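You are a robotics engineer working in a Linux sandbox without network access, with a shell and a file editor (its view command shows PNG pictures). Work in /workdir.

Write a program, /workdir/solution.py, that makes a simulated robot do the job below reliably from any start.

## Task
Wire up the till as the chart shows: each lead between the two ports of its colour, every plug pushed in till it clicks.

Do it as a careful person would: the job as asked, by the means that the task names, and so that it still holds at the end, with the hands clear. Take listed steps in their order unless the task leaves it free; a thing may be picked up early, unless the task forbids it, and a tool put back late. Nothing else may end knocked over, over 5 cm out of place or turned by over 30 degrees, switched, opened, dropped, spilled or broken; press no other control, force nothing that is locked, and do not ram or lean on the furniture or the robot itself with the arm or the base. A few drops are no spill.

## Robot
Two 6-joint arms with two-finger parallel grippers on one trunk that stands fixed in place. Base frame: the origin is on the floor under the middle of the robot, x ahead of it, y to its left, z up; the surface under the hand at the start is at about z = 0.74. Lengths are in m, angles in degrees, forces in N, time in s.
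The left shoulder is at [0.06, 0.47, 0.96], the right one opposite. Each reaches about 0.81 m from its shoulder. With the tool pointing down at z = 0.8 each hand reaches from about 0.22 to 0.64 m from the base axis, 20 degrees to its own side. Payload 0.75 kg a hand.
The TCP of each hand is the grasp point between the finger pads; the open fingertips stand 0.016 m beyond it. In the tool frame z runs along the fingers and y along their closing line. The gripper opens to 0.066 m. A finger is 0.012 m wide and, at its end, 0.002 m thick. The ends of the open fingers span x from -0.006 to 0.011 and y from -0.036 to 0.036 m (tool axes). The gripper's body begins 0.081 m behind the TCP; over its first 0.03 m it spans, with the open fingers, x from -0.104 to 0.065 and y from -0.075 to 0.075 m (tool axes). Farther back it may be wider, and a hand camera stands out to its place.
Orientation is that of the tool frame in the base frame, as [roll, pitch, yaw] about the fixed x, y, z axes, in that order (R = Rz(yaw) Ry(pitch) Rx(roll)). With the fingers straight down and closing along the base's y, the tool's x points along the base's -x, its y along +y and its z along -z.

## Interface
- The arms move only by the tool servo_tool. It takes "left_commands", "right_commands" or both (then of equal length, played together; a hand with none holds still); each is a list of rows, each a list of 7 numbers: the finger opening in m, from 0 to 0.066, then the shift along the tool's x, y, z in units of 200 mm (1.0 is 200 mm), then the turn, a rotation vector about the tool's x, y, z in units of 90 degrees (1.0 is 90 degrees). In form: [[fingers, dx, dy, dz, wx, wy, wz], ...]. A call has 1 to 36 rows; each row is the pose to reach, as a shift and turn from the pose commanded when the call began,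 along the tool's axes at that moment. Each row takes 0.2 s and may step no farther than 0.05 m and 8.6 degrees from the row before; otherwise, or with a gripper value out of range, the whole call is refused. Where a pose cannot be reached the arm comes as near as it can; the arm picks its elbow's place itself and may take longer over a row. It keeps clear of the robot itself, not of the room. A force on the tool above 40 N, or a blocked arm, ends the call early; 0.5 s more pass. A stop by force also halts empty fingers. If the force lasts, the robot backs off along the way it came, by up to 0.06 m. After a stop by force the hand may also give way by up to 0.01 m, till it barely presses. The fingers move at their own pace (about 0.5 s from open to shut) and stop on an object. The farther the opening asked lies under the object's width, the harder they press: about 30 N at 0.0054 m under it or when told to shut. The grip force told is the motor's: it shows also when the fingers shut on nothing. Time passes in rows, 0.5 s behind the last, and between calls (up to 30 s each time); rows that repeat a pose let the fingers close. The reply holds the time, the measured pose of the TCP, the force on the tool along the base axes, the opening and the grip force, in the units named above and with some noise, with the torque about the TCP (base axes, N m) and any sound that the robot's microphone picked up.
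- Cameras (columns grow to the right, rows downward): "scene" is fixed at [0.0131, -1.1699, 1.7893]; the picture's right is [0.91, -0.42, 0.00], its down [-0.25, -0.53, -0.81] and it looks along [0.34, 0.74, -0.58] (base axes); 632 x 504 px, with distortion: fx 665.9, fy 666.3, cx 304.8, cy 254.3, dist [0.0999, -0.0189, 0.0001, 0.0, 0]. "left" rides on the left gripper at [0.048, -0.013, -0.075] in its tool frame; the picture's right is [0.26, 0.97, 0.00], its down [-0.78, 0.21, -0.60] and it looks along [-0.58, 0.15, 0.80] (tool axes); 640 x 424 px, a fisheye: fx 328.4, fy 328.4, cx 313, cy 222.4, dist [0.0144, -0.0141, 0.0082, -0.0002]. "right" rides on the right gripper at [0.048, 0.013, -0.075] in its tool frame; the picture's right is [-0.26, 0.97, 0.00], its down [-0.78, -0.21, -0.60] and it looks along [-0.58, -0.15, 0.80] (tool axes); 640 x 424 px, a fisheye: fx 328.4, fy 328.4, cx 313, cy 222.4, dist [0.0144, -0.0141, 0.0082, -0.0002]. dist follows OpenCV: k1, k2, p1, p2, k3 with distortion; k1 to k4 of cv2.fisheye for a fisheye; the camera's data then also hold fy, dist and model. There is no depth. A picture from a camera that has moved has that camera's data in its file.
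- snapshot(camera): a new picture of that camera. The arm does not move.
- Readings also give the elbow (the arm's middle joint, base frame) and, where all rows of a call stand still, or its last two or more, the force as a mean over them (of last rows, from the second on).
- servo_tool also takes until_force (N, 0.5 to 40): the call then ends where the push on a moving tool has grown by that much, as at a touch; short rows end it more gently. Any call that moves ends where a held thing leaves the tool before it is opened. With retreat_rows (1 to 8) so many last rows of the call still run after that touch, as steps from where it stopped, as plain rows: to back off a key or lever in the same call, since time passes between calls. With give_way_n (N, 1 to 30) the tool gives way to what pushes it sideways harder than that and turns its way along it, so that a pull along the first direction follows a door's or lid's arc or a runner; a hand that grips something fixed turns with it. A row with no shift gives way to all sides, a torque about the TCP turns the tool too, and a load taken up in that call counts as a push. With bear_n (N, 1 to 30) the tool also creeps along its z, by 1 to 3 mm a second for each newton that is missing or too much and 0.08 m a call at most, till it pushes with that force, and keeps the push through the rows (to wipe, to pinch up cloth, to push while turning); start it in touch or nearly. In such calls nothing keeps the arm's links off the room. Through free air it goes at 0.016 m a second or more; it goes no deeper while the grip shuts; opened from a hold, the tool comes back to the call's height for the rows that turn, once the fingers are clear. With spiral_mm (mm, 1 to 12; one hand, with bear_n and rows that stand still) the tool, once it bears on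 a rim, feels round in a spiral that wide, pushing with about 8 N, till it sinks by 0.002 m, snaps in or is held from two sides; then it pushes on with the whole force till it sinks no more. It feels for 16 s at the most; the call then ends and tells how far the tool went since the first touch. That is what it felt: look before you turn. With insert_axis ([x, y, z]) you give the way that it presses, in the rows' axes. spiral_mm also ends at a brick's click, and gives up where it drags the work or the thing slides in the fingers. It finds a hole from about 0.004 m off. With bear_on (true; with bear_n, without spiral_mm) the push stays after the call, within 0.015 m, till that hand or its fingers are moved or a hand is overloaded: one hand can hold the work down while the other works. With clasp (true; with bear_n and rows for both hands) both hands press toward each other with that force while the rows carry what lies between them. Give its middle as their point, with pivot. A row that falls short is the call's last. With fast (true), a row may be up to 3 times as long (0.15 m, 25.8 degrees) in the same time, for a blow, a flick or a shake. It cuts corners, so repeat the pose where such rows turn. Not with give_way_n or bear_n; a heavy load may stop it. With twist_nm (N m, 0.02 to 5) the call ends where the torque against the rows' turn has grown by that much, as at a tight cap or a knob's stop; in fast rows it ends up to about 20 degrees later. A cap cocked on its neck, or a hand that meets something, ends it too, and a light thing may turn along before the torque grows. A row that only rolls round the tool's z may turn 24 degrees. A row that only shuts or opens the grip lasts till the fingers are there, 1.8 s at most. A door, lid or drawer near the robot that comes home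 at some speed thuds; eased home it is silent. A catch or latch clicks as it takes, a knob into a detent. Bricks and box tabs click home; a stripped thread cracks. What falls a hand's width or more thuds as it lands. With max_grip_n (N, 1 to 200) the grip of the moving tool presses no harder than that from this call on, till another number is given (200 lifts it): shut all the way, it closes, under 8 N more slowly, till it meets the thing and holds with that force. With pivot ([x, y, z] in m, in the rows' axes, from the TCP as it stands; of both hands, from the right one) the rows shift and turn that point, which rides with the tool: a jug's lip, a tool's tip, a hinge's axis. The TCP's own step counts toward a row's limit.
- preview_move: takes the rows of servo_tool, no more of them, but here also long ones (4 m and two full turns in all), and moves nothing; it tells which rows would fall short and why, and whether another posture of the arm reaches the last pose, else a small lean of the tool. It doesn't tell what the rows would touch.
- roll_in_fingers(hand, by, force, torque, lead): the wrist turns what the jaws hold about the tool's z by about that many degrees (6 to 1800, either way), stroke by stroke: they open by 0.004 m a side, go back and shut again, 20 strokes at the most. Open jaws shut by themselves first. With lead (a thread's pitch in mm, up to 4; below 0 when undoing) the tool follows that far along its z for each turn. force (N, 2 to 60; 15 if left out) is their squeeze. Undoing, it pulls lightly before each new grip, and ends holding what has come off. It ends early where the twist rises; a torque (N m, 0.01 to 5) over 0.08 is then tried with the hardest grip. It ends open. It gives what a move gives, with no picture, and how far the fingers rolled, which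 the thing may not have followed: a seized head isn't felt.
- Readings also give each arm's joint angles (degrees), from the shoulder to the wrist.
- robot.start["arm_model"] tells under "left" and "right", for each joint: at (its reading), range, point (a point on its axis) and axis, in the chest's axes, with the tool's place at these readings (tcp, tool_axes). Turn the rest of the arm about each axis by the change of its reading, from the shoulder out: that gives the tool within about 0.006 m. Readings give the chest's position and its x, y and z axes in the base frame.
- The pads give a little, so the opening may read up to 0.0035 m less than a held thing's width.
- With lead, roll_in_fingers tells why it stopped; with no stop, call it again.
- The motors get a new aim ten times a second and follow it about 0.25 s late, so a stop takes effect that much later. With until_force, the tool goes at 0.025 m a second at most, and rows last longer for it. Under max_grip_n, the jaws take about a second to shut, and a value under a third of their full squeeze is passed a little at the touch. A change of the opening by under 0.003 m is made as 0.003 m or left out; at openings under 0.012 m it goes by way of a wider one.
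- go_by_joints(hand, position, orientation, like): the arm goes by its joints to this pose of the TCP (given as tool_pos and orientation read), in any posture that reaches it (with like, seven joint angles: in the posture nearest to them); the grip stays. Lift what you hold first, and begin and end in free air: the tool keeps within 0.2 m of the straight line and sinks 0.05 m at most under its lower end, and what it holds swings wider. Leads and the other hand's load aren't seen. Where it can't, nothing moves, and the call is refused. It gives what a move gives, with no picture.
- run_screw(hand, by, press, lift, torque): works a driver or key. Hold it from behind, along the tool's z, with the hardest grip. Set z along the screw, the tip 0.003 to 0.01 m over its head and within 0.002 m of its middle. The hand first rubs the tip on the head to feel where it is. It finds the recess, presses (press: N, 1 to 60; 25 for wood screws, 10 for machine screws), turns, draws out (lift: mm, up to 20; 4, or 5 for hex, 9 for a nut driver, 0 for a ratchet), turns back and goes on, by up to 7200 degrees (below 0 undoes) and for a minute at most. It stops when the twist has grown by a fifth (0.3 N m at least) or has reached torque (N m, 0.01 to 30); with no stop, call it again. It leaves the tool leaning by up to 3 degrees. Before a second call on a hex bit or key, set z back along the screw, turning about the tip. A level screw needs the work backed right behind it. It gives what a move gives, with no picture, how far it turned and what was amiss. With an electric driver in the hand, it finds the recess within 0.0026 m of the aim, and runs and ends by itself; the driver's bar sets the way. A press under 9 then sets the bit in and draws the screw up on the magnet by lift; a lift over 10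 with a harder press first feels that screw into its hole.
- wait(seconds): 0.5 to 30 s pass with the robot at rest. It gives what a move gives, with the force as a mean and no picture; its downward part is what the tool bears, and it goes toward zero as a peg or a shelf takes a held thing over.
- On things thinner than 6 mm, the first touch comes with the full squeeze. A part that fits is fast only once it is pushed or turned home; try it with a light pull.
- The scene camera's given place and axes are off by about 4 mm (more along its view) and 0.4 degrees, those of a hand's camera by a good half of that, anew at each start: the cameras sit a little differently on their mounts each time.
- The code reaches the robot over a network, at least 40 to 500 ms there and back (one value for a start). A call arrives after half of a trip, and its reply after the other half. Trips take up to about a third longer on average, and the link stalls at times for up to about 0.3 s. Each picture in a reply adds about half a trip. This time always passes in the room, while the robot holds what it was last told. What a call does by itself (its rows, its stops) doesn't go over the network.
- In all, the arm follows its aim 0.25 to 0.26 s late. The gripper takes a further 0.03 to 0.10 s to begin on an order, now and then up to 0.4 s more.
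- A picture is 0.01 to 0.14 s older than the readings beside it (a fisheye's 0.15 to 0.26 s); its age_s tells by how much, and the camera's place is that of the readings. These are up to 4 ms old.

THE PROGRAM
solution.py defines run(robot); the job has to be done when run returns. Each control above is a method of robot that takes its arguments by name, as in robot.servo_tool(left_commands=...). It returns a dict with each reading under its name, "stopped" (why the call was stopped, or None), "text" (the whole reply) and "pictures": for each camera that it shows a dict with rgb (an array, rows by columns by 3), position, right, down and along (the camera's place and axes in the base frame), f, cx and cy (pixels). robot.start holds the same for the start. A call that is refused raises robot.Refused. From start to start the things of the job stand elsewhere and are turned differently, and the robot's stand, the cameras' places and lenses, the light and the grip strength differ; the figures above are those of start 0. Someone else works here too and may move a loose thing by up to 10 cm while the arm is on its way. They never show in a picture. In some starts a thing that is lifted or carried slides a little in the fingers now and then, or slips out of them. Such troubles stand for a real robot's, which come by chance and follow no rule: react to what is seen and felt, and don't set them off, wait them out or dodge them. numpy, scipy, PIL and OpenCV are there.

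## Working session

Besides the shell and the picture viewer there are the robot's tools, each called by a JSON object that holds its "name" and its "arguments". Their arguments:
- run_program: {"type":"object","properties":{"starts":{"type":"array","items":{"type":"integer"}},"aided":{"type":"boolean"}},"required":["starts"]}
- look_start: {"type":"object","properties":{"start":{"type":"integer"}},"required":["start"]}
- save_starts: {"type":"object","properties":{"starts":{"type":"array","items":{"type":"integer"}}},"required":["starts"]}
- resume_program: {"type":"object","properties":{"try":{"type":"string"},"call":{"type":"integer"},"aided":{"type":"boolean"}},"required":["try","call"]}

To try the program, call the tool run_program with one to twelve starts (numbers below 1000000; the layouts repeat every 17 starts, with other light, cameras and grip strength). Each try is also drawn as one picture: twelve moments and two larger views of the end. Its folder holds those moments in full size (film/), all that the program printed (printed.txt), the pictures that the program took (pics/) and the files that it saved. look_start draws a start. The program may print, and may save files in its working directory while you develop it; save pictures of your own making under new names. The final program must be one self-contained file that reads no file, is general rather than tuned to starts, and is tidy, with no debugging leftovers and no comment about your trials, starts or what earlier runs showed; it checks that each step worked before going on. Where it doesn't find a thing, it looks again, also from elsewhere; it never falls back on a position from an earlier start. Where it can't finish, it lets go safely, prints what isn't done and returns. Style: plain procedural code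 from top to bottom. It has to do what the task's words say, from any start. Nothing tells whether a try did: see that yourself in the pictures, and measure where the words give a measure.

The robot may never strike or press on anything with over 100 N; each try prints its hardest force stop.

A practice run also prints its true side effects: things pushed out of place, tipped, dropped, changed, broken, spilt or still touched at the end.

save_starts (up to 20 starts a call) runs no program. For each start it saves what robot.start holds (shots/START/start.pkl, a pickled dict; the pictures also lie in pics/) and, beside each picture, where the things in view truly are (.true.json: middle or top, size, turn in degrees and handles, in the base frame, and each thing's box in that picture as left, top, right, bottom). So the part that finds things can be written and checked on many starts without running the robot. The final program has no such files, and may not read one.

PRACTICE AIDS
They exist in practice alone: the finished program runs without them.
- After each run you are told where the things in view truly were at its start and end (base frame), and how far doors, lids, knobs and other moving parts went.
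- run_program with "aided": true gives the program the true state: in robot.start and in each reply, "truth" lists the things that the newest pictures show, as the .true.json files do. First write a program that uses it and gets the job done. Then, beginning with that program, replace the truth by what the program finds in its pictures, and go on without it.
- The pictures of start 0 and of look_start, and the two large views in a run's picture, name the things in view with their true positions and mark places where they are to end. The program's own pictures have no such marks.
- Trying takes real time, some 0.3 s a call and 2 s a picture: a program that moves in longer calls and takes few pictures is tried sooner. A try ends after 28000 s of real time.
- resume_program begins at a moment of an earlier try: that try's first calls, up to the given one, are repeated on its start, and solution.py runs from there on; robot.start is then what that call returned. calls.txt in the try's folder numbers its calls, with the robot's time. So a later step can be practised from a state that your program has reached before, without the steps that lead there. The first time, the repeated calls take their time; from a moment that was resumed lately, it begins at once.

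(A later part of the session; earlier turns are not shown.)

```bash
cd /workdir && wc runs/012_start0/printed.txt && sed -n 14,120p runs/012_start0/printed.txt | cut -c1-900
```

```text
  441  7557 49333 runs/012_start0/printed.txt
[26] t=68.8 pick yellow [408.  100.7 747.6] [   2.6    1.2 -104.9] left t15 l0 a-4 s14 -> printer 0.2
[28]    sight -> yellow [409.1  99.3 747.4] [  -0.5    0.5 -106. ] rim 0.086 [([0.405, 0.101, 0.746], 164.0, 90), ([0.451, 0.087, 0.746], 164.0, 90)]
[30]    sight -> yellow [409.3  99.5 747.5] [   0.9    0.  -106. ] rim 0.088 [([0.405, 0.101, 0.746], 164.0, 90), ([0.451, 0.087, 0.746], 164.0, 90)]
[35]    check_load -> True [ 0.4  0.5 11.4] tilt 9.9 side False firm True w 0.016
[35]    pick -> [ 0.4  0.5 11.4] tilt 9.9 side False firm True w 0.016
[35] t=108.7 plug_in left printer yellow room 29
[38]    check_load -> True [ 0.4  0.5 11.6] tilt 9.4 side False firm True w 0.016
[38]    check_port -> True [493.4 199.5 786.6] [0.  0.  0.1] tip [-32.9  -1.1   0.8]
[40]    check_load -> True [ 0.4  0.5 11.5] tilt 9.3 side False firm True w 0.016
[40]    check_port -> True [495.9 199.9 785.3] [ 0.   0.  -0.2] tip [-20.8   0.    3.2]
   [59] !! stopped=None heard=snap []
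[59]    PUSH printer yellow left (array([0, 0]),) -17.6,0.4,0.2 -12.1,-1.0,0.4 -6.6,-0.3,-0.5 -4.1,-0.0,0.3 -1.6,0.2,-0.1 -1.1,-0.1,-0.5 -0.2,-0.5,-0.6(1,0,1) 0.3,-0.4,-0.6(2,0,0) 0.8,-0.2,-0.4(3,0,1) 1.1,-0.2,-0.4(3,-0,0) 3.4,-0.5,-0.4(4,-0,0) 3.7,-0.5,-0.4(5,-0,1) 4.0,-0.5,-0.4(7,-1,-0) 4.2,-0.5,-0.4(6,-1,1) 4.4,-0.5,-0.4(8,-1,1) 5.0,-0.5,-0.6(10,-1,-1) 5.6,-0.4,-0.6(12,-2,-2) 5.8,-0.4,-0.6(12,-2,-1) 9.7,-0.3,-0.2(9,-1,0)
[64]    plug_in -> True
[64] t=158.1 pick yellow [454.5  86.7 748. ] [  -1.7    0.4 -105.4] left t15 l20 a-4 s8 -> cash drawer 1.6
[66]    sight -> yellow [454.2  86.9 748.6] [  -0.2    2.1 -105. ] rim 0.088 [([0.478, 0.201, 0.785], -90.0, 91), ([0.451, 0.087, 0.746], 164.0, 90)]
[68]    sight -> yellow [454.6  86.4 748.4] [   0.     1.2 -105.5] rim 0.086 [([0.478, 0.201, 0.785], -90.0, 91), ([0.451, 0.087, 0.746], 164.0, 90)]
[73]    check_load -> True [-1.2  0.8 15.6] tilt 13.6 side False firm True w 0.016
[73]    pick -> [-1.2  0.8 15.6] tilt 13.6 side False firm True w 0.016
[73] t=178.4 plug_in left cash drawer yellow room 19
[76]    check_load -> True [-0.9  0.7 15.5] tilt 12.2 side False firm True w 0.016
[76]    check_port -> True [496.9 297.4 786.5] [ 0.   0.  -1.6] tip [-34.2  -1.5   1.7]
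[78]    check_load -> True [-0.9  0.6 15.3] tilt 12.3 side False firm True w 0.016
[78]    check_port -> True [497.  297.4 786.8] [ 0.   0.  -1.4] tip [-21.   -1.4   1.1]
   [105] !! stopped=stopped in row 3 (left hand): the force on the tool passed its limit at 40 N (the readings are from after the stop); the commanded pose is now the measured one heard=None ['stopped in row 3 (left hand): the force on the tool passed its limit at 40 N (the readings are from after the stop); the commanded pose is now the measured one']
[105]    PUSH cash drawer yellow left (array([0, 0]),) -15.5,-0.4,0.2 -11.1,0.7,-0.0 -5.3,-0.3,-0.1 -3.5,0.6,-0.3 -1.4,-0.2,-0.1 0.3,0.0,-0.0(0,-0,0) 1.6,-0.2,0.1(1,-1,-0) 2.0,-0.0,-0.0(3,-1,-1) 3.6,0.3,-0.0(4,-1,-2) 4.1,0.3,0.1(5,-2,-3) 5.7,-0.2,-0.1(5,-2,-2) 5.8,-0.2,-0.3(8,-2,-3) 6.3,-0.1,-0.4(9,-2,-4) 7.3,-0.2,-0.6(10,-3,-4) 7.4,-0.3,-0.7(11,-2,-4) 8.4,-0.3,-1.0(12,-3,-5) 8.5,-0.3,-1.2(15,-3,-5) 8.6,-0.3,-1.3(16,-3,-5) 10.3,-0.3,-1.3(14,-2,-4) 10.4,-0.3,-1.4(16,-3,-2) 10.4,-0.3,-1.5(17,-3,-2) 10.5,-0.3,-1.6(19,-3,-2) 10.7,-0.0,-1.3(20,-2,-1) 10.8,-0.0,-1.6(24,-4,-2) 10.8,0.1,-1.7(25,-3,-2) 10.9,0.0,-2.2(26,-4,-2)
Trying again: the left arm was held up.
[105] t=234.5 lay_down [-0.9  0.6 15.3] tilt 12.3 side False firm True w 0.016
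   [106] !! stopped=stopped in row 5 (left hand): the force on the tool passed its limit at 40 N (the readings are from after the stop); the commanded pose is now the measured one heard=None ['stopped in row 5 (left hand): the force on the tool passed its limit at 40 N (the readings are from after the stop); the commanded pose is now the measured one']
Trying again: the left arm was held up.
[106] t=236.6 lay_down [-0.9  0.6 15.3] tilt 12.3 side False firm True w 0.0163
   [107] !! stopped=stopped in row 5 (left hand): the force on the tool passed its limit at 40 N (the readings are from after the stop); the commanded pose is now the measured one heard=None ['stopped in row 5 (left hand): the force on the tool passed its limit at 40 N (the readings are from after the stop); the commanded pose is now the measured one']
Trying again: the left arm was held up.
   [109] !! stopped=stopped in row 5 (left hand): the held thing left the tool; the commanded pose is now the measured one heard=None ['stopped in row 5 (left hand): the held thing left the tool; the commanded pose is now the measured one']
Trying again: the left arm was held up.
[109] t=242.8 search yellow
Trying again: no loose yellow plug was found.
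[152] t=367.4 search yellow
[167] t=406.6 pick green [323.3   6.4 743.9] [  1.7 -11.9 116.3] right t25 l0 a-4 s14 -> scale 0.0
[170]    sight -> green [321.6  11.5 745.3] [ -0.2  -0.6 116.1] rim 0.083 [([0.276, -0.01, 0.746], 26.0, 90), ([0.319, 0.011, 0.746], 26.0, 90)]
[172]    sight -> green [321.4  11.2 745.9] [  0.2  -1.5 116.3] rim 0.083 [([0.276, -0.01, 0.746], 26.0, 90), ([0.319, 0.011, 0.746], 26.0, 90)]
[179]    check_load -> True [ 1.6  0.5 12.2] tilt 25.9 side False firm True w 0.0198
[179]    pick -> [ 1.6  0.5 12.2] tilt 25.9 side False firm True w 0.0198
[179] t=435.4 plug_in right scale green room 29
[183]    check_load -> True [ 1.5  0.3 12.8] tilt 25.1 side False firm True w 0.0198
[183]    check_port -> True [ 507.8 -278.9  785.5] [  0.    0.  -25.8] tip [-33.    2.2   1.1]
[185]    check_load -> True [ 1.7  0.3 12.6] tilt 25.9 side False firm True w 0.0198
[185]    check_port -> True [ 505.8 -277.5  786.5] [  0.    0.  -24.7] tip [-17.7   0.4  -1. ]
[197]    PUSH scale green right (array([0, 0]),) -12.3,0.5,-1.8 -7.6,0.0,-0.3 -4.4,0.7,1.1 -1.8,-0.4,0.3 -1.1,0.1,-0.6 -0.6,0.1,-0.7(1,0,0) -0.3,0.2,-0.7(2,1,-0) 0.2,0.4,-0.7(4,2,-1) 0.3,0.3,-0.9(6,3,-1) 0.7,0.2,-0.9(6,0,-1) 1.2,0.3,-0.6(7,1,-1) 1.3,0.2,-0.5(9,2,-2)
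[202]    check_load -> True [ 1.5  0.3 12.6] tilt 25.3 side False firm True w 0.0198
[202]    check_port -> True [ 508.3 -279.4  785.2] [  0.    0.  -24.9] tip [-36.7   0.8   3. ]
[204]    check_load -> True [ 1.8  0.4 12.3] tilt 26.1 side False firm True w 0.0198
[204]    check_port -> True [ 507.5 -278.5  785.8] [  0.    0.  -24.2] tip [-18.6   1.3  -0.2]
[214]    PUSH scale green right (array([0, 0]),) -13.4,0.2,0.7 -9.1,-0.5,-1.7 -6.8,-1.2,-1.4 -2.9,1.7,0.9 -2.7,2.1,0.7 -2.7,1.2,-0.2 -2.5,1.1,-0.2 -2.2,0.9,-0.3 -0.7,-0.0,-0.3(1,0,-0) -0.7,-0.0,-0.3(7,9,-0)
[219]    check_load -> True [ 1.5  0.4 12.6] tilt 24.9 side False firm True w 0.0198
[219]    check_port -> True [ 508.2 -279.1  785.4] [  0.    0.  -24.9] tip [-35.1  -0.2   2.9]
[221]    check_load -> True [ 1.8  0.4 12.3] tilt 25.6 side False firm True w 0.0198
[221]    check_port -> True [ 505.9 -277.6  786.5] [  0.    0.  -24.7] tip [-16.9   0.6   0.1]
[229]    PUSH scale green right (array([0.    , 0.0012]),) -12.8,-0.3,1.0 -7.5,-1.0,1.3 -3.5,0.7,1.2 -2.5,0.2,1.1 -0.7,-0.7,1.1(0,2,1) -0.0,0.0,1.0(3,6,-0) 0.1,0.3,1.0(4,6,-0) 0.2,0.4,0.9(8,8,-3)
[234]    check_load -> True [ 1.7  0.3 12.6] tilt 29.1 side False firm True w 0.0198
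[234]    check_port -> True [ 508.7 -279.5  784.8] [  0.    0.  -24.5] tip [-37.5   1.3   0.8]
[236]    check_load -> True [ 1.8  0.4 12.6] tilt 29.7 side False firm True w 0.0198
[236]    check_port -> True [ 508.3 -279.5  785.3] [  0.    0.  -23.6] tip [-18.2   2.4  -0.3]
[266]    PUSH scale green right (array([ 0.    , -0.0012]),) -13.8,-0.8,-1.7 -8.8,-0.5,-1.9 -6.1,-0.0,-1.7 -4.4,-0.3,-1.4 -3.2,1.2,-1.7 -3.1,1.2,-1.7 -3.0,1.2,-1.9 -3.0,1.2,-2.0 -1.8,1.1,-1.7 -1.7,1.1,-1.7 -1.6,1.1,-1.9 -1.5,1.2,-1.9 -1.5,1.2,-2.0 -1.1,0.8,-2.3 -0.6,0.8,-2.5(-0,-2,1) -0.5,0.8,-2.5(2,1,1) -0.3,0.9,-2.5(2,-2,1) -0.1,0.8,-2.6(3,-2,2) 0.1,0.9,-2.7(5,1,2) 0.3,0.7,-2.6(0,-9,12) 0.8,0.7,-2.4(1,-7,14) 1.9,1.3,-2.0(1,-8,14) 2.4,1.5,-1.8(2,-8,14) 4.2,0.6,-1.6(-1,-10,16) 5.8,0.2,-1.3(-1,-10,16) 13.4,-6.0,-0.3(-4,-5,16) 16.0,-3.9,0.7(0,6,9) 17.4,-2.5,0.7(2,8,6) 19.7,-0.9,0.5(2,9,5) 21.2,-0.2,0.7(4,9,3)
[268]    plug_in -> False
[270] t=591.9 lay_down [ 1.8  0.4 12.6] tilt 29.7 side False firm True w 0.0198
[277]    lay_down -> ['yellow SIDE [422.5 263.3 748.8] [  94.5   -0.  -145.6]', 'red [341.4 200.6 745.1] [  1.7  -0.6 -95.4]', 'red [388.  195.2 747.1] [ -1.7  -2.  -96.8]', 'blue [260.8 -90.5 744.8] [-0.8 -3.  88.6]', 'blue [309.6 -91.4 744.5] [-0.2 -3.2 88.7]', 'green [ 373.9 -270.   746.7] [ -0.1  -0.2 -82.3]', 'green [275.9  -8.7 743.4] [  4.9  -3.  116.7]']
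[277] t=603.7 pick green [ 373.9 -270.   746.7] [ -0.1  -0.2 -82.3] right t25 l0 a-4 s14 -> till 0.0
[279]    sight -> green [ 373.3 -271.3  745.7] [ -0.6  -0.7 -82.4] rim 0.087 [([0.29, -0.021, 0.746], 16.0, 90), ([0.372, -0.266, 0.747], -172.0, 90)]
[281]    sight -> green [ 373.  -271.   746.5] [ -0.5  -1.8 -82.1] rim 0.086 [([0.29, -0.021, 0.746], 16.0, 90), ([0.372, -0.266, 0.747], -172.0, 90)]
[286]    check_load -> True [-0.4  0.1 13.9] tilt 24.1 side False firm True w 0.0198
[286]    pick -> [-0.4  0.1 13.9] tilt 24.1 side False firm True w 0.0198
[286] t=621.2 plug_in right till green room 25
[289]    check_load -> True [ 0.3  0.5 12.5] tilt 24.3 side False firm True w 0.0198
[289]    check_port -> True [ 518.7 -156.3  787.5] [0.  0.  0.7] tip [-32.9  -0.5  -0.2]
[291]    check_load -> True [ 0.3  0.5 12.4] tilt 24.5 side False firm True w 0.0198
[291]    check_port -> True [ 518.8 -156.3  787.5] [0.  0.  1.1] tip [-19.6  -0.3  -0. ]
[301]    PUSH till green right (array([0, 0]),) -14.0,-0.8,0.4 -9.3,0.5,-0.9 -7.2,-0.6,-0.6 -4.2,0.3,0.4 -2.8,-0.2,-0.7 -0.6,0.5,0.5(0,1,1) 0.7,0.6,0.5(1,1,0) 1.4,0.8,0.2(2,1,-1) 1.4,0.8,0.1(5,2,-2) 1.5,0.8,0.0(8,3,-4)
[306]    check_load -> True [ 0.2  0.4 12.9] tilt 26.5 side False firm True w 0.0198
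[306]    check_port -> True [ 518.7 -156.4  787.7] [0.  0.  0.9] tip [-34.4  -1.7  -0.5]
[308]    check_load -> True [ 0.2  0.4 12.8] tilt 26.4 side False firm True w 0.0198
[308]    check_port -> True [ 518.5 -156.2  787.7] [0.  0.  1.8] tip [-18.8  -0.6   0.7]
[320]    PUSH till green right (array([0, 0]),) -14.7,0.1,0.1 -9.3,0.2,-0.8 -6.9,-0.6,0.2 -3.9,-0.8,-0.4 -2.7,-0.2,0.2 -1.1,0.7,0.2 0.2,-0.4,-0.7(-1,-1,-0) 1.0,-0.4,-0.6(-0,-0,0) 1.8,0.1,-0.9(1,0,-0) 2.1,0.2,-0.8(2,0,-0) 2.2,0.3,-0.9(7,3,-2) 2.3,0.3,-0.9(8,3,-3)
[325]    check_load -> True [ 0.4  0.4 13.3] tilt 23.8 side False firm True w 0.0198
[325]    check_port -> True [ 520.4 -156.4  786.6] [0.  0.  1.2] tip [-36.5  -1.5   5.6]
[327]    check_load -> True [ 0.5  0.4 13.1] tilt 23.8 side False firm True w 0.0198
[327]    check_port -> True [ 518.8 -156.4  787.6] [0.  0.  1.3] tip [-18.1  -0.7   2.1]
[338]    PUSH till green right (array([0.    , 0.0012]),) -12.5,-0.7,1.0 -8.0,-0.3,1.4 -5.5,0.3,1.1 -2.8,-1.0,1.1 -1.2,0.3,1.1 -0.5,-0.0,1.0(-1,-0,0) 1.2,0.2,0.7(0,1,0) 1.9,0.4,0.0(2,1,-0) 1.9,0.4,0.1(3,1,0) 2.0,0.4,0.0(6,2,-1) 2.0,0.4,0.0(9,4,-1)
[343]    check_load -> True [ 0.5  0.4 13.5] tilt 26.0 side False firm True w 0.0198
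[343]    check_port -> True [ 518.6 -156.3  787.7] [0.  0.  0.8] tip [-33.2  -1.    1.1]
[345]    check_load -> True [ 0.4  0.4 13.3] tilt 25.1 side False firm True w 0.0198
[345]    check_port -> True [ 518.8 -156.3  787.5] [0.  0.  1.2] tip [-18.2   0.6   2. ]
[357]    PUSH till green right (array([ 0.    , -0.0012]),) -13.1,0.3,0.2 -8.5,-1.0,-0.2 -6.1,0.6,-1.3 -3.1,-0.7,-1.4 -1.6,0.0,-1.2 -0.2,0.8,-1.3(-0,0,-0) 1.5,0.7,-1.2(-0,-1,-1) 1.7,0.7,-1.3(0,-1,-1) 1.8,0.7,-1.4(3,-0,-2) 1.9,0.1,-1.4(4,-1,-5) 2.0,0.1,-1.5(7,0,-7) 2.1,0.1,-1.5(11,4,-6)
[359]    plug_in -> False
[361] t=747.1 lay_down [ 0.4  0.4 13.3] tilt 25.1 side False firm True w 0.0198
[368]    lay_down -> ['yellow SIDE [422.5 263.3 748.8] [  94.5   -0.  -145.6]', 'red [341.4 200.6 745.1] [  1.7  -0.6 -95.4]', 'red [388.  195.2 747.1] [ -1.7  -2.  -96.8]', 'blue [260.8 -90.5 744.8] [-0.8 -3.  88.6]', 'blue [309.6 -91.4 744.5] [-0.2 -3.2 88.7]', 'green [435.1 -38.6 744.7] [-2.2 -3.  47.4]', 'green [275.9  -8.7 743.4] [  4.9  -3.  116.7]']
[368] t=760.4 pick green [435.1 -38.6 744.7] [-2.2 -3.  47.4] right t25 l0 a-4 s14 -> scale 0.0
[370]    sight -> green [434.1 -38.8 745.8] [ 0.5 -2.2 47.7] rim 0.089 [([0.289, -0.016, 0.746], 12.0, 90), ([0.429, -0.038, 0.746], -42.0, 90)]
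[372]    sight -> green [433.1 -39.2 746.6] [ 0.1 -1.5 47.5] rim 0.085 [([0.289, -0.016, 0.746], 12.0, 90), ([0.429, -0.038, 0.746], -42.0, 90)]
[377]    check_load -> True [ 1.2  0.4 12.7] tilt 21.4 side False firm True w 0.0198
[377]    pick -> [ 1.2  0.4 12.7] tilt 21.4 side False firm True w 0.0198
[377] t=779.0 plug_in right scale green room 27
[380]    check_load -> True [ 2.2  0.4 14.5] tilt 21.8 side False firm True w 0.0198
[380]    check_port -> True [ 525.1 -287.3  785.3] [  0.    0.  -26.6] tip [-39.    1.2   1.8]
[382]    check_load -> True [ 2.2  0.4 14.5] tilt 22.2 side False firm True w 0.0198
[382]    check_port -> True [ 524.1 -286.7  785.9] [  0.   0. -27.] tip [-17.7   2.5   2. ]
[421]    PUSH scale green right (array([0.0012, 0.    ]),) -12.5,1.2,0.6 -8.5,0.4,-0.2 -5.1,0.8,-0.3 -2.9,0.6,-0.1 -2.3,2.6,-0.5 -2.3,2.8,-0.6 -2.3,2.8,-0.9 -2.1,2.9,-1.0 -2.2,2.8,-0.9 -2.2,2.8,-0.9 -2.1,2.8,-0.9 -2.1,2.7,-0.9 -1.5,2.8,-1.1 -1.6,2.7,-1.1 -1.6,2.5,-1.0 -1.7,2.6,-1.1 -1.7,2.4,-1.0 -1.7,2.2,-1.0 -1.4,1.7,-0.8 2.0,-0.7,-0.5(-3,0,3) 2.2,-0.7,-0.4(4,13,-1) 6.4,-1.9,0.5(5,17,-1) 8.1,-1.0,0.6(7,19,-3) 9.9,-0.1,0.7(6,20,-3) 12.0,1.2,0.7(7,21,-5) 12.5,1.3,0.5(7,19,-5) 13.8,1.7,0.6(8,20,-6) 14.4,2.2,0.4(8,20,-6) 15.5,2.5,0.7(8,19,-6) 16.1,3.0,0.5(8,16,-7) 17.3,3.4,0.6(6,13,-7) 18.1,3.5,0.5(2,3,-10) 18.2,3.5,0.4(3,2,-12) 18.3,3.5,0.1(3,0,-11) 18.6,3.5,-0.3(2,-3,-11) 18.7,3.5,-0.5(3,-3,-11) 18.7,3.5,-0.5(2,-6,-5) 18.6,3.6,-0.5(1,-8,-3) 27.8,-5.0,-0.2(-7,-8,-0)
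[426]    check_load -> True [ 0.3  0.3 15.3] tilt 21.5 side False firm True w 0.0198
```

View /workdir/runs/012_start0/film.png

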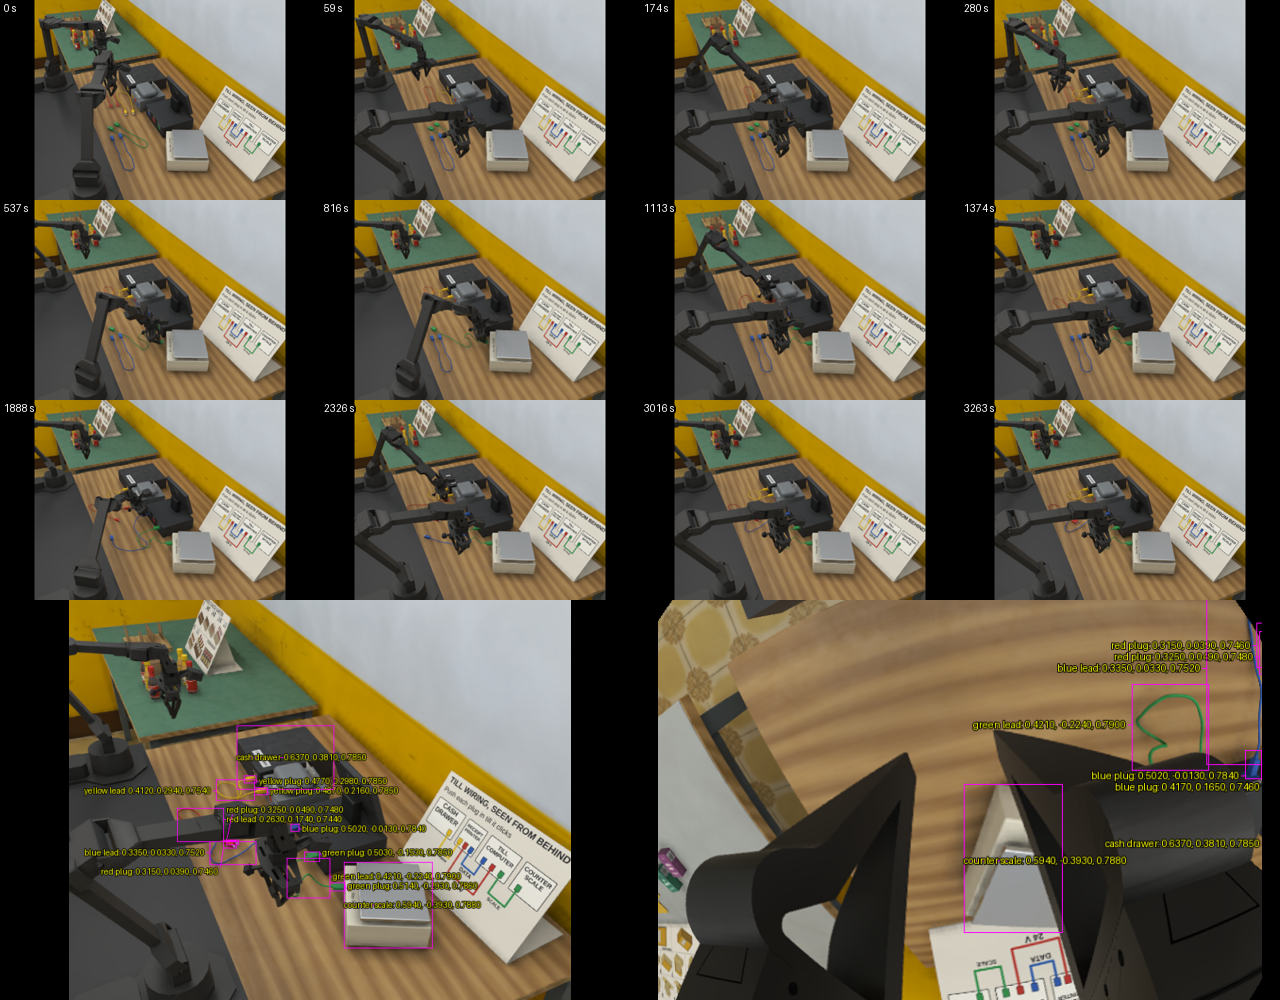

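```bash
cd /workdir && sed -n 121,441p runs/012_start0/printed.txt | grep -v -E "sight ->|lay_down|pick ->|plug_in ->|check_load -> True" | cut -c1-420 | head -120
```

```text
[426]    check_port -> True [ 533.  -304.3  783.6] [  0.    0.  -27.1] tip [-27.1  10.8   5.9]
[428]    check_port -> True [ 528.6 -301.9  786.2] [  0.    0.  -25.4] tip [-14.3  -0.1  -2.5]
[441]    PUSH scale green right (array([-0.0012,  0.    ]),) -11.2,-3.2,-3.6 -5.8,-2.1,-2.0 -3.1,-0.5,1.6 -1.4,-1.5,0.6 -1.1,-1.3,0.4 -0.5,-0.6,0.2(2,2,-1) -0.1,-0.3,0.1(3,2,-1) 0.4,-0.2,0.2(3,1,-3) 0.7,-0.2,0.2(4,-0,-3) 1.2,0.2,-0.0(6,2,-4) 1.5,0.2,-0.0(7,1,-5) 1.9,0.5,0.1(7,-1,-5) 2.1,0.5,-0.0(8,-2,-5)
[446]    check_port -> True [ 531.1 -303.5  785. ] [  0.    0.  -25.6] tip [-36.5   1.    6.6]
[448]    check_port -> True [ 530.6 -303.2  785.2] [  0.    0.  -25.3] tip [-18.4   1.3   4.2]
   [472] !! stopped=None heard=snap []
[472]    PUSH scale green right (array([0.    , 0.0022]),) -13.6,0.3,3.1 -8.2,-1.1,2.4 -5.1,1.2,2.7 -3.7,0.6,1.9 -3.2,0.8,1.9 -2.9,0.7,1.8 -2.6,0.6,1.8 -1.9,0.9,1.7 -1.4,1.0,1.7 -1.2,0.8,1.9 -1.1,0.7,1.8 -1.0,0.7,1.9 -0.8,0.6,1.9(0,-1,-1) -0.1,0.5,1.9(0,-1,-1) 0.3,0.5,1.9(1,-2,-1) 0.4,0.7,1.7(4,0,-1) 0.8,0.7,1.6(4,-1,-1) 0.9,0.8,1.6(7,1,-1) 1.6,0.8,1.8(6,-1,-1) 3.2,1.2,1.7(6,-1,-1) 3.5,1.3,1.6(8,-1,-2) 5.5,1.0,1.4(4,
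[477] t=943.1 pick green [275.9  -8.7 743.4] [  4.9  -3.  116.7] right t25 l0 a-4 s14 -> till 0.0
Trying again: the green plug is not where it was.
[479] t=952.7 pick green [293.5 -19.4 745.7] [ -0.1  -0.8 114.4] right t25 l0 a-4 s14 -> till 0.0
[488] t=969.2 plug_in right till green room 23
[491]    check_port -> True [ 518.7 -156.2  787.3] [0.  0.  0.7] tip [-33.5   1.    2.5]
[493]    check_port -> True [ 519.5 -156.3  787.3] [0.  0.  1.2] tip [-19.5   2.4   0.7]
[505]    PUSH till green right (array([0.0012, 0.    ]),) -15.2,0.6,0.2 -8.9,1.4,1.0 -7.1,0.9,-1.0 -4.7,0.8,0.0 -2.3,1.7,0.5 -0.8,1.8,-0.3(-0,0,0) 0.2,1.7,-0.4(0,0,0) 0.5,2.1,-1.2(2,0,-1) 0.5,2.1,-1.4(2,-1,-0) 0.5,2.0,-1.5(3,-2,0) 0.6,2.0,-1.5(4,-2,0) 0.5,2.0,-1.4(7,1,1)
[510]    check_port -> True [ 519.3 -156.3  787.1] [0.  0.  0.8] tip [-33.2  -0.3   4.4]
[512]    check_port -> True [ 519.5 -156.3  787.5] [0.  0.  1.2] tip [-17.9  -0.3   2.7]
   [537] !! stopped=None heard=snap []
[537]    PUSH till green right (array([-0.0012,  0.    ]),) -13.4,-1.1,-0.3 -8.4,-0.9,0.3 -5.7,-1.3,0.7 -3.4,-0.7,0.0 -1.7,-1.0,0.1 -0.9,-0.7,-0.8(0,0,-0) 0.2,-0.8,-0.2(-0,-0,-0) 1.2,-1.0,-0.9(2,-0,-0) 1.5,-1.0,-0.9(2,-0,-0) 1.7,-1.0,-0.8(3,0,-0) 2.9,-0.6,-0.8(5,1,-1) 3.0,-0.6,-0.8(6,0,-2) 3.2,-0.5,-0.8(8,1,-1) 3.5,-0.6,-0.9(10,2,-2) 4.3,-0.3,-0.7(11,2,-2) 4.3,-0.3,-0.6(11,1,-2) 4.4,-0.3,-0.7(14,2,-2) 4.5,-0.3,-0.7(1
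[542] t=1061.4 pick red [388.  195.2 747.1] [ -1.7  -2.  -96.8] left t25 l0 a-4 s14 -> printer 0.0
[552] t=1087.2 plug_in left printer red room 26
[556]    check_port -> True [493.6 149.8 786.4] [ 0.   0.  -0.6] tip [-30.7   1.3  -1.5]
[558]    check_port -> True [493.8 149.3 786.6] [ 0.   0.  -0.3] tip [-22.3   0.7  -1.1]
[584]    PUSH printer red left (array([0, 0]),) -14.6,0.2,1.4 -11.9,-0.4,-1.6 -6.8,0.4,-0.0 -4.1,0.1,-0.0 -1.3,-0.5,0.6 0.3,-0.5,0.0(-0,0,-0) 0.8,0.2,-0.4(-1,3,-1) 1.8,0.2,-0.3(3,-2,-2) 2.3,0.1,-0.4(5,-2,-2) 3.2,0.1,-0.5(6,-3,-3) 3.4,0.0,-0.4(9,-3,-4) 3.9,0.1,-0.7(10,-5,-4) 4.1,-0.1,-0.7(11,-5,-5) 4.6,-0.2,-0.6(14,-6,-5) 5.0,-0.4,-0.9(16,-7,-6) 5.3,-0.3,-1.2(15,-6,-7) 5.5,-0.3,-1.2(17,-7,-6) 6.6,-0.9,-1.4(18,-7,-6) 7
[589]    check_port -> True [499.5 154.9 786.1] [ 0.   0.  -0.4] tip [-26.2  -4.9   2.5]
[591]    check_port -> True [497.9 154.6 786.7] [ 0.   0.  -2.3] tip [-16.9   0.7  -1.8]
[619]    PUSH printer red left (array([0, 0]),) -12.1,0.1,-3.3 -7.3,0.9,-1.6 -3.8,0.1,3.1 -2.8,-0.3,1.0 -1.2,-0.0,0.3 -0.3,-0.6,0.2(1,-0,0) 1.1,-0.1,0.1(1,-1,0) 2.6,0.2,-0.1(1,-1,0) 3.5,0.8,-1.2(2,-0,-1) 3.9,0.8,-1.2(6,-3,-1) 4.2,0.8,-1.2(6,-4,-1) 5.1,0.6,-1.4(8,-5,-2) 5.3,0.4,-1.5(11,-6,-2) 5.7,0.2,-1.2(11,-7,-1) 6.0,-0.2,-1.2(11,-6,-1) 7.1,-1.5,-1.2(11,-5,0) 7.5,-2.0,-1.2(11,-4,0) 7.7,-2.3,-1.1(11,-3,2) 8.0,-2.3,-1
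[624]    check_port -> True [503.9 157.4 787.2] [ 0.   0.  -3.7] tip [-25.7  -2.    2.1]
[626]    check_port -> True [505.1 157.7 786.4] [ 0.   0.  -4.4] tip [-21.2  -0.3   7.9]
[634]    PUSH printer red left (array([0.    , 0.0012]),) -16.2,-1.5,9.9 -11.7,-0.3,3.7 -6.8,-0.9,2.1 -4.2,-0.1,1.2 -1.1,-0.1,1.6 0.1,-0.1,1.7(4,-3,1) 1.0,1.3,0.4(4,-2,1) 1.6,1.0,0.3(8,-5,-1)
[639]    check_port -> True [505.4 157.6 786.6] [ 0.   0.  -3.4] tip [-35.2   1.3  -1.2]
[641]    check_port -> True [505.  157.6 786.8] [ 0.   0.  -4.6] tip [-18.9   0.8   0.6]
[670]    PUSH printer red left (array([ 0.    , -0.0012]),) -16.1,0.6,-2.5 -11.0,-0.9,-1.2 -7.4,-0.4,-0.6 -6.0,-0.0,-1.6 -3.5,-0.3,-1.2 -1.6,0.6,-0.9 -0.6,0.1,-1.8(0,-0,-0) 0.9,-0.2,-0.8(0,-0,0) 1.4,0.2,-0.8(2,-0,-0) 2.6,0.2,-1.0(4,-2,-3) 3.5,-0.1,-1.0(7,-3,-4) 4.0,-0.1,-1.0(9,-4,-5) 4.8,0.1,-1.0(11,-5,-7) 5.2,-0.0,-1.8(13,-6,-7) 5.4,-0.3,-2.8(15,-6,-7) 6.5,-0.7,-3.2(13,-5,-5) 6.7,-0.7,-3.2(13,-4,-4) 7.2,-1.2,-3.0(13
[681] t=1307.5 search yellow
Trying again: no loose yellow plug was found.
[726] t=1445.2 search yellow
Trying again: no loose yellow plug was found.
[770] t=1577.1 pick red [411.9 118.7 745.3] [ -0.6   0.7 -41.2] left t20 l0 a-4 s14 -> printer 0.1
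[780] t=1599.3 plug_in left printer red room 25
[783]    check_port -> False [518.2 156.6 786.8] [ 0.   0.  -4.6] tip [-34.7   2.6  -2.2]
Trying again: the red port of the printer is not where it was.
[792] t=1621.9 pick red [430.6 199.2 747. ] [ 2.9 -0.9 -8. ] left t25 l0 a-4 s14 -> printer 0.0
[801] t=1636.9 plug_in left printer red room 24
[804]    check_port -> False [518.2 156.6 786.8] [ 0.   0.  -4.6] tip [-34.1   2.2  -0. ]
Trying again: the red port of the printer is not where it was.
[811] t=1656.7 pick red [430.9 134.8 748.2] [-1.5  0.7 -8.9] left t25 l0 a-4 s14 -> printer 0.0
[820] t=1673.3 plug_in left printer red room 24
[823]    check_port -> False [518.2 156.6 786.8] [ 0.   0.  -4.6] tip [-34.8   0.    6. ]
Trying again: the red port of the printer is not where it was.
[830] t=1691.5 pick red [428.7 198.2 747.2] [ 1.  -0.8 -1.8] left t25 l0 a-4 s14 -> printer 0.0
[839] t=1707.2 plug_in left printer red room 23
[842]    check_port -> False [518.2 156.6 786.8] [ 0.   0.  -4.6] tip [-33.3   0.2   3.8]
Trying again: the red port of the printer is not where it was.
[849] t=1727.0 search yellow
Trying again: no loose yellow plug was found.
[892] t=1850.0 pick blue [303.2 -99.5 744.7] [ 0.3 -1.9 88.1] right t30 l0 a-4 s14 -> till 0.2
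[901] t=1870.1 plug_in right till blue room 8
[904]    check_port -> True [521.4 -16.7 785.8] [0. 0. 2.] tip [-36.7  -0.3   1.9]
[906]    check_port -> True [519.1 -16.5 786.8] [0.  0.  2.3] tip [-17.1  -0.5  -2.5]
[911]    PUSH till blue right (array([0, 0]),) -11.7,0.5,-0.4 -7.1,-0.5,-0.6 -4.8,0.8,-0.3 -1.4,-0.5,-0.3 -0.6,-0.1,0.1(9,12,0)
[916]    check_port -> True [517.8 -16.3 787.1] [0.  0.  2.1] tip [-31.9   1.1   4.8]
[918]    check_port -> True [517.1 -16.1 787.8] [0.  0.  2.9] tip [-17.4   1.3   2.8]
   [935] !! stopped=stopped in row 3 (right hand): the force on the tool passed its limit at 40 N (the readings are from after the stop); the commanded pose is now the measured one heard=None ['stopped in row 3 (right hand): the force on the tool passed its limit at 40 N (the readings are from after the stop); the commanded pose is now the measured one']
[935]    PUSH till blue right (array([0, 0]),) -12.8,0.3,1.2 -8.3,-0.8,-0.8 -4.7,1.1,0.4 -2.8,-0.7,-0.7 -0.4,0.4,0.4(2,2,1) -0.1,0.1,1.1(2,3,1) 2.2,0.4,-0.7(2,3,0) 2.6,0.5,-0.7(3,3,0) 2.9,0.4,-0.9(3,3,0) 3.0,0.4,-0.9(5,4,0) 3.1,0.5,-1.0(9,6,-1) 3.1,0.5,-1.1(9,7,-1) 3.1,0.5,-1.1(10,7,-2) 3.5,0.5,-0.7(14,10,-3) 3.4,0.6,-0.8(14,10,-2) 3.5,0.6,-0.8(16,11,-3)
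Trying again: the right arm was held up.
[944] t=1948.5 pick blue [377.2  17.5 746.2] [ 0.3 -0.1 70.3] right t30 l0 a-4 s14 -> till 0.1
[953] t=1968.4 plug_in right till blue room 8
[956]    check_port -> True [516.  -15.9 787.7] [0.  0.  2.9] tip [-31.5   2.1   9.7]
[958]    check_port -> True [517.8 -16.2 787.6] [0.  0.  1.3] tip [-19.9   2.1   6.9]
   [976] !! stopped=stopped in row 3 (right hand): the force on the tool passed its limit at 40 N (the readings are from after the stop); the commanded pose is now the measured one heard=None ['stopped in row 3 (right hand): the force on the tool passed its limit at 40 N (the readings are from after the stop); the commanded pose is now the measured one']
[976]    PUSH till blue right (array([0.    , 0.0012]),) -14.4,0.4,1.2 -10.6,-0.4,1.6 -7.0,-0.0,1.9 -5.1,0.7,0.9 -3.4,0.1,0.6 -1.1,0.3,1.8 0.3,-0.2,1.5(1,2,0) 1.8,-0.3,0.5(1,2,1) 2.7,0.4,1.2(3,3,0) 3.2,0.7,1.2(4,4,-0) 3.4,0.8,1.1(6,5,-2) 3.4,0.9,1.1(8,6,-3) 3.5,0.9,1.1(10,7,-3) 3.5,0.9,1.1(12,8,-4) 3.6,1.0,0.9(15,10,-5) 3.7,1.0,0.8(6,-2,-6) 3.7,1.1,0.7(13,5,-6)
Trying again: the right arm was held up.
[983] t=2023.0 pick blue [422.8   5.6 746.5] [-0.6 -0.7 45.5] right t30 l0 a-4 s14 -> till 0.1
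[992] t=2038.7 plug_in right till blue room 6
[995]    check_port -> True [518.  -16.  787.3] [0.  0.  1.1] tip [-33.   -0.    4.7]
[997]    check_port -> True [516.3 -15.8 788.3] [0.  0.  2.5] tip [-16.3   1.8   3.8]
   [1014] !! stopped=stopped in row 2 (right hand): the force on the tool passed its limit at 40 N (the readings are from after the stop); the commanded pose is now the measured one heard=None ['stopped in row 2 (right hand): the force on the tool passed its limit at 40 N (the readings are from after the stop); the commanded pose is now the measured one']
[1014]    PUSH till blue right (array([ 0.    , -0.0012]),) -10.7,0.0,0.5 -8.4,0.1,0.1 -6.1,0.6,-2.0 -4.4,0.4,-1.8 -2.0,-0.0,-1.4 -0.8,-0.3,-0.7(5,6,-0) 1.5,0.0,-1.1(6,8,0) 2.5,0.5,-0.3(7,9,0) 4.0,0.2,-1.6(7,9,1) 4.3,0.3,-1.6(9,10,-1) 4.4,0.2,-1.7(11,11,-1) 4.4,0.3,-1.8(15,14,-3) 4.2,0.4,-1.7(16,14,-3) 4.2,0.4,-1.8(17,15,-3) 4.3,0.5,-1.9(21,18,-4) 4.3,0.5,-2.0(22,18,-5)
Trying again: the right arm was held up.
[1023] t=2092.1 pick blue [424.2 -26.3 744.2] [ 3.  -3.4 30.2] right t30 l0 a-4 s14 -> till 0.1
[1033] t=2110.9 plug_in right till blue room 8
[1036]    check_port -> True [517.6 -16.2 787.4] [0.  0.  2.6] tip [-34.6   2.7   6.2]
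[1038]    check_port -> True [517.5 -16.1 787.4] [0.  0.  2.5] tip [-17.9   1.4   4. ]
[1046]    PUSH till blue right (array([0.0012, 0.    ]),) -12.8,1.5,2.2 -8.5,1.3,0.4 -6.1,1.1,-0.5 -2.2,2.1,0.4 -1.9,1.8,0.1 -0.7,0.7,-0.2(2,3,-0) 1.2,0.5,0.2(7,9,0) 2.3,1.8,-0.5(8,10,0)
[1051]    check_port -> True [517.1 -16.  787.5] [0.  0.  2.9] tip [-32.2   0.8   7.6]
[1053]    check_port -> True [518.6 -16.  786.8] [0.  0.  2.6] tip [-19.8   0.    7.5]
   [1075] !! stopped=None heard=snap []
[1075]    PUSH till blue right (array([-0.0012,  0.    ]),) -15.4,-2.7,2.1 -9.8,0.8,0.7 -7.6,-0.6,-0.4 -4.7,-0.9,-0.0 -1.9,-1.2,0.3 -0.2,-1.4,0.2(0,0,-0) 0.7,-1.5,-0.2(0,0,0) 1.5,-0.5,-0.4(2,1,-1) 1.8,-0.4,-0.4(3,1,-1) 2.0,-0.4,-0.2(4,2,-0) 2.6,-0.5,-0.3(5,2,-1) 2.7,-0.4,-0.3(7,4,-2) 3.2,-0.3,-0.4(8,4,-2) 3.4,-0.4,-0.4(10,5,-3) 3.5,-0.4,-0.5(11,6,-3) 3.7,-0.4,-0.3(12,6,-4) 4.7,-0.8,-0.5(12,5,-3) 5.5,-0.6,-0.6(13,6,-4
[1080] t=2187.5 pick blue [260.7 -88.  744.5] [ 4.9 -0.7 89.6] right t15 l0 a-4 s14 -> None 3.5
Trying again: the blue plug is not where it was.
[1082] t=2194.8 search blue
[1098] t=2258.4 pick red [431.7 137.8 747. ] [-1.3 -0.1 -4.2] left t25 l0 a-4 s14 -> printer 0.0
[1110] t=2286.6 plug_in left printer red room 23
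[1113]    check_port -> False [518.2 156.6 786.8] [ 0.   0.  -4.6] tip [-35.    2.   -2.5]
Trying again: the red port of the printer is not where it was.
[1122] t=2308.5 pick red [409.  200.4 746.6] [ 0.5 -1.  -0.5] left t25 l0 a-4 s14 -> printer 0.0
[1131] t=2323.1 plug_in left printer red room 24
[1134]    check_port -> False [518.2 156.6 786.8] [ 0.   0.  -4.6] tip [-35.5   1.4  -1. ]
Trying again: the red port of the printer is not where it was.
[1141] t=2342.3 pick blue SIDE [239.1 -71.9 747. ] [ 90.1   4.5 132.8] right t10 l0 a-4 s14 -> None 3.7
[1159] t=2386.7 search yellow
Trying again: no loose yellow plug was found.
[1203] t=2513.9 pick blue [297.5  52.5 744. ] [ 9.9  1.5 64.6] left t25 l0 a-4 s14 -> printer 0.0
[1215] t=2540.2 plug_in left printer blue room 21
[1218]    check_port -> False [514.3 106.7 786.8] [ 0.   0.  -4.6] tip [-33.2   0.6   1.6]
Trying again: the blue port of the printer is not where it was.
[1225] t=2560.4 search yellow
Trying again: no loose yellow plug was found.
[1268] t=2679.9 pick red [411.   99.  745.9] [  1.    0.8 -17.5] left t25 l0 a-4 s14 -> printer 0.0
[1278] t=2702.1 plug_in left printer red room 23
[1281]    check_port -> False [518.2 156.6 786.8] [ 0.   0.  -4.6] tip [-35.2   1.2  -2.4]
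Trying again: the red port of the printer is not where it was.
[1290] t=2725.4 pick blue [331.9 252.8 746.9] [-0.4  0.6 49.9] left t25 l0 a-4 s14 -> printer 0.0
[1299] t=2740.8 plug_in left printer blue room 22
[1302]    check_port -> False [514.3 106.7 786.8] [ 0.   0.  -4.6] tip [-34.   -0.2   3.1]
Trying again: the blue port of the printer is not where it was.
[1311] t=2764.7 search yellow
Trying again: no loose yellow plug was found.
[1354] t=2885.1 pick red [365.5 221.1 747.6] [-0.8  0.9 19.8] left t25 l0 a-4 s14 -> printer 0.0
[1366] t=2910.0 plug_in left printer red room 24
[1369]    check_port -> False [518.2 156.6 786.8] [ 0.   0.  -4.6] tip [-33.1   2.1  -1.1]
```

```bash
cd /workdir && grep -E "^\[(472|537|584|619|670|935|1075)\]    PUSH" runs/012_start0/printed.txt | cut -c230-1200; ls -la --time-style=full-iso runs/012_start0 runs/011_start0 | head -30; du -sh runs/012_start0
```

```text
(0,-1,-1) -0.1,0.5,1.9(0,-1,-1) 0.3,0.5,1.9(1,-2,-1) 0.4,0.7,1.7(4,0,-1) 0.8,0.7,1.6(4,-1,-1) 0.9,0.8,1.6(7,1,-1) 1.6,0.8,1.8(6,-1,-1) 3.2,1.2,1.7(6,-1,-1) 3.5,1.3,1.6(8,-1,-2) 5.5,1.0,1.4(4,-6,1) 6.1,1.1,1.4(4,-7,-0) 6.4,1.1,1.4(4,-8,1)
-1.0,-0.8(3,0,-0) 2.9,-0.6,-0.8(5,1,-1) 3.0,-0.6,-0.8(6,0,-2) 3.2,-0.5,-0.8(8,1,-1) 3.5,-0.6,-0.9(10,2,-2) 4.3,-0.3,-0.7(11,2,-2) 4.3,-0.3,-0.6(11,1,-2) 4.4,-0.3,-0.7(14,2,-2) 4.5,-0.3,-0.7(14,2,-2) 5.5,-0.4,-0.8(15,2,-3) 5.6,-0.4,-0.8(18,3,-3) 5.7,-0.4,-0.8(20,4,-3) 5.8,-0.4,-0.9(22,4,-3) 6.1,-0.5,-1.1(23,5,-4) 7.0,-0.3,-1.2(24,4,-4) 9.2,-0.5,-1.3(20,2,-1)
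 3.4,0.0,-0.4(9,-3,-4) 3.9,0.1,-0.7(10,-5,-4) 4.1,-0.1,-0.7(11,-5,-5) 4.6,-0.2,-0.6(14,-6,-5) 5.0,-0.4,-0.9(16,-7,-6) 5.3,-0.3,-1.2(15,-6,-7) 5.5,-0.3,-1.2(17,-7,-6) 6.6,-0.9,-1.4(18,-7,-6) 7.1,-1.4,-1.7(15,-3,-4) 7.4,-1.6,-1.8(14,-1,-3) 7.7,-1.6,-1.8(15,-1,-3) 9.1,-1.5,-1.7(15,-0,0) 12.3,1.5,-1.8(13,0,2) 17.1,5.0,-1.0(8,-2,6) 18.9,3.6,-0.6(8,-2,5) 21.1,2.0,-0.6(8,-3,5)
,0.8,-1.2(6,-4,-1) 5.1,0.6,-1.4(8,-5,-2) 5.3,0.4,-1.5(11,-6,-2) 5.7,0.2,-1.2(11,-7,-1) 6.0,-0.2,-1.2(11,-6,-1) 7.1,-1.5,-1.2(11,-5,0) 7.5,-2.0,-1.2(11,-4,0) 7.7,-2.3,-1.1(11,-3,2) 8.0,-2.3,-1.1(10,-2,3) 8.6,-1.4,-1.2(8,2,3) 11.7,1.8,-1.1(10,0,3) 12.6,1.4,-1.0(10,-2,5) 14.5,1.1,-0.7(10,-2,5) 16.1,0.3,-1.0(10,-2,5) 16.9,0.2,-0.4(10,-2,6) 19.2,-0.1,0.9(10,-3,6) 20.6,-0.2,0.9(10,-2,5) 22.2,0.4,-0.4(10,-2,5)
(4,-2,-3) 3.5,-0.1,-1.0(7,-3,-4) 4.0,-0.1,-1.0(9,-4,-5) 4.8,0.1,-1.0(11,-5,-7) 5.2,-0.0,-1.8(13,-6,-7) 5.4,-0.3,-2.8(15,-6,-7) 6.5,-0.7,-3.2(13,-5,-5) 6.7,-0.7,-3.2(13,-4,-4) 7.2,-1.2,-3.0(13,-3,-2) 7.5,-1.3,-2.9(13,-3,-2) 8.5,-1.5,-3.0(12,-2,-0) 8.9,-1.5,-3.1(11,-1,1) 9.5,-1.1,-3.0(10,1,1) 13.1,3.4,-2.8(9,-1,4) 14.1,2.9,-2.9(9,-2,4) 16.0,2.0,-2.8(9,-3,5) 17.7,0.3,-1.8(9,-3,6) 18.3,-0.7,-1.3(10,-2,6) 20.0,-1.4,-1.4(10,-2,5) 21.5,0.1,-0.9(9,-1,5)
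.5,-1.0(9,6,-1) 3.1,0.5,-1.1(9,7,-1) 3.1,0.5,-1.1(10,7,-2) 3.5,0.5,-0.7(14,10,-3) 3.4,0.6,-0.8(14,10,-2) 3.5,0.6,-0.8(16,11,-3)
0.2(4,2,-0) 2.6,-0.5,-0.3(5,2,-1) 2.7,-0.4,-0.3(7,4,-2) 3.2,-0.3,-0.4(8,4,-2) 3.4,-0.4,-0.4(10,5,-3) 3.5,-0.4,-0.5(11,6,-3) 3.7,-0.4,-0.3(12,6,-4) 4.7,-0.8,-0.5(12,5,-3) 5.5,-0.6,-0.6(13,6,-4) 5.6,-0.5,-0.6(15,6,-4) 7.7,-0.9,-0.5(15,7,-4) 8.0,-0.8,-0.6(14,5,-4) 9.1,-0.7,-0.6(15,6,-3)
runs/011_start0:
total 8780
drwxr-xr-x  4 agent agent    4096 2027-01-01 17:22:00.528260900 +0000 .
drwxr-xr-x 14 agent agent    4096 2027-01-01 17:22:56.456263574 +0000 ..
-rw-r--r--  1 agent agent     510 1970-01-01 00:00:00.000000000 +0000 calls.txt
drwxr-xr-x  2 agent agent    4096 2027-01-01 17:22:00.524260900 +0000 film
-rw-r--r--  1 agent agent 1286366 1970-01-01 00:00:00.000000000 +0000 film.png
-rw-r--r--  1 agent agent 7605356 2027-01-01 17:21:55.204260646 +0000 log.pkl
drwxr-xr-x  2 agent agent    4096 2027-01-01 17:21:31.677024904 +0000 pics
-rw-r--r--  1 agent agent    1462 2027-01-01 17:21:55.200260646 +0000 printed.txt
-rw-r--r--  1 agent agent   65973 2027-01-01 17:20:45.539832184 +0000 solution.py

runs/012_start0:
total 193748
drwxr-xr-x  4 agent agent      4096 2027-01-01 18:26:13.572445100 +0000 .
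drwxr-xr-x 14 agent agent      4096 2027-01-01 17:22:56.456263574 +0000 ..
-rw-r--r--  1 agent agent     35689 1970-01-01 00:00:00.000000000 +0000 calls.txt
drwxr-xr-x  2 agent agent      4096 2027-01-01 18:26:13.024445074 +0000 film
-rw-r--r--  1 agent agent   1331128 1970-01-01 00:00:00.000000000 +0000 film.png
-rw-r--r--  1 agent agent 196853712 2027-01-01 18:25:34.212443218 +0000 log.pkl
drwxr-xr-x  2 agent agent     32768 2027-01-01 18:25:29.427719429 +0000 pics
-rw-r--r--  1 agent agent     49333 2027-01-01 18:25:33.272859749 +0000 printed.txt
-rw-r--r--  1 agent agent     66314 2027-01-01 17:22:56.459711440 +0000 solution.py
310M	runs/012_start0
```

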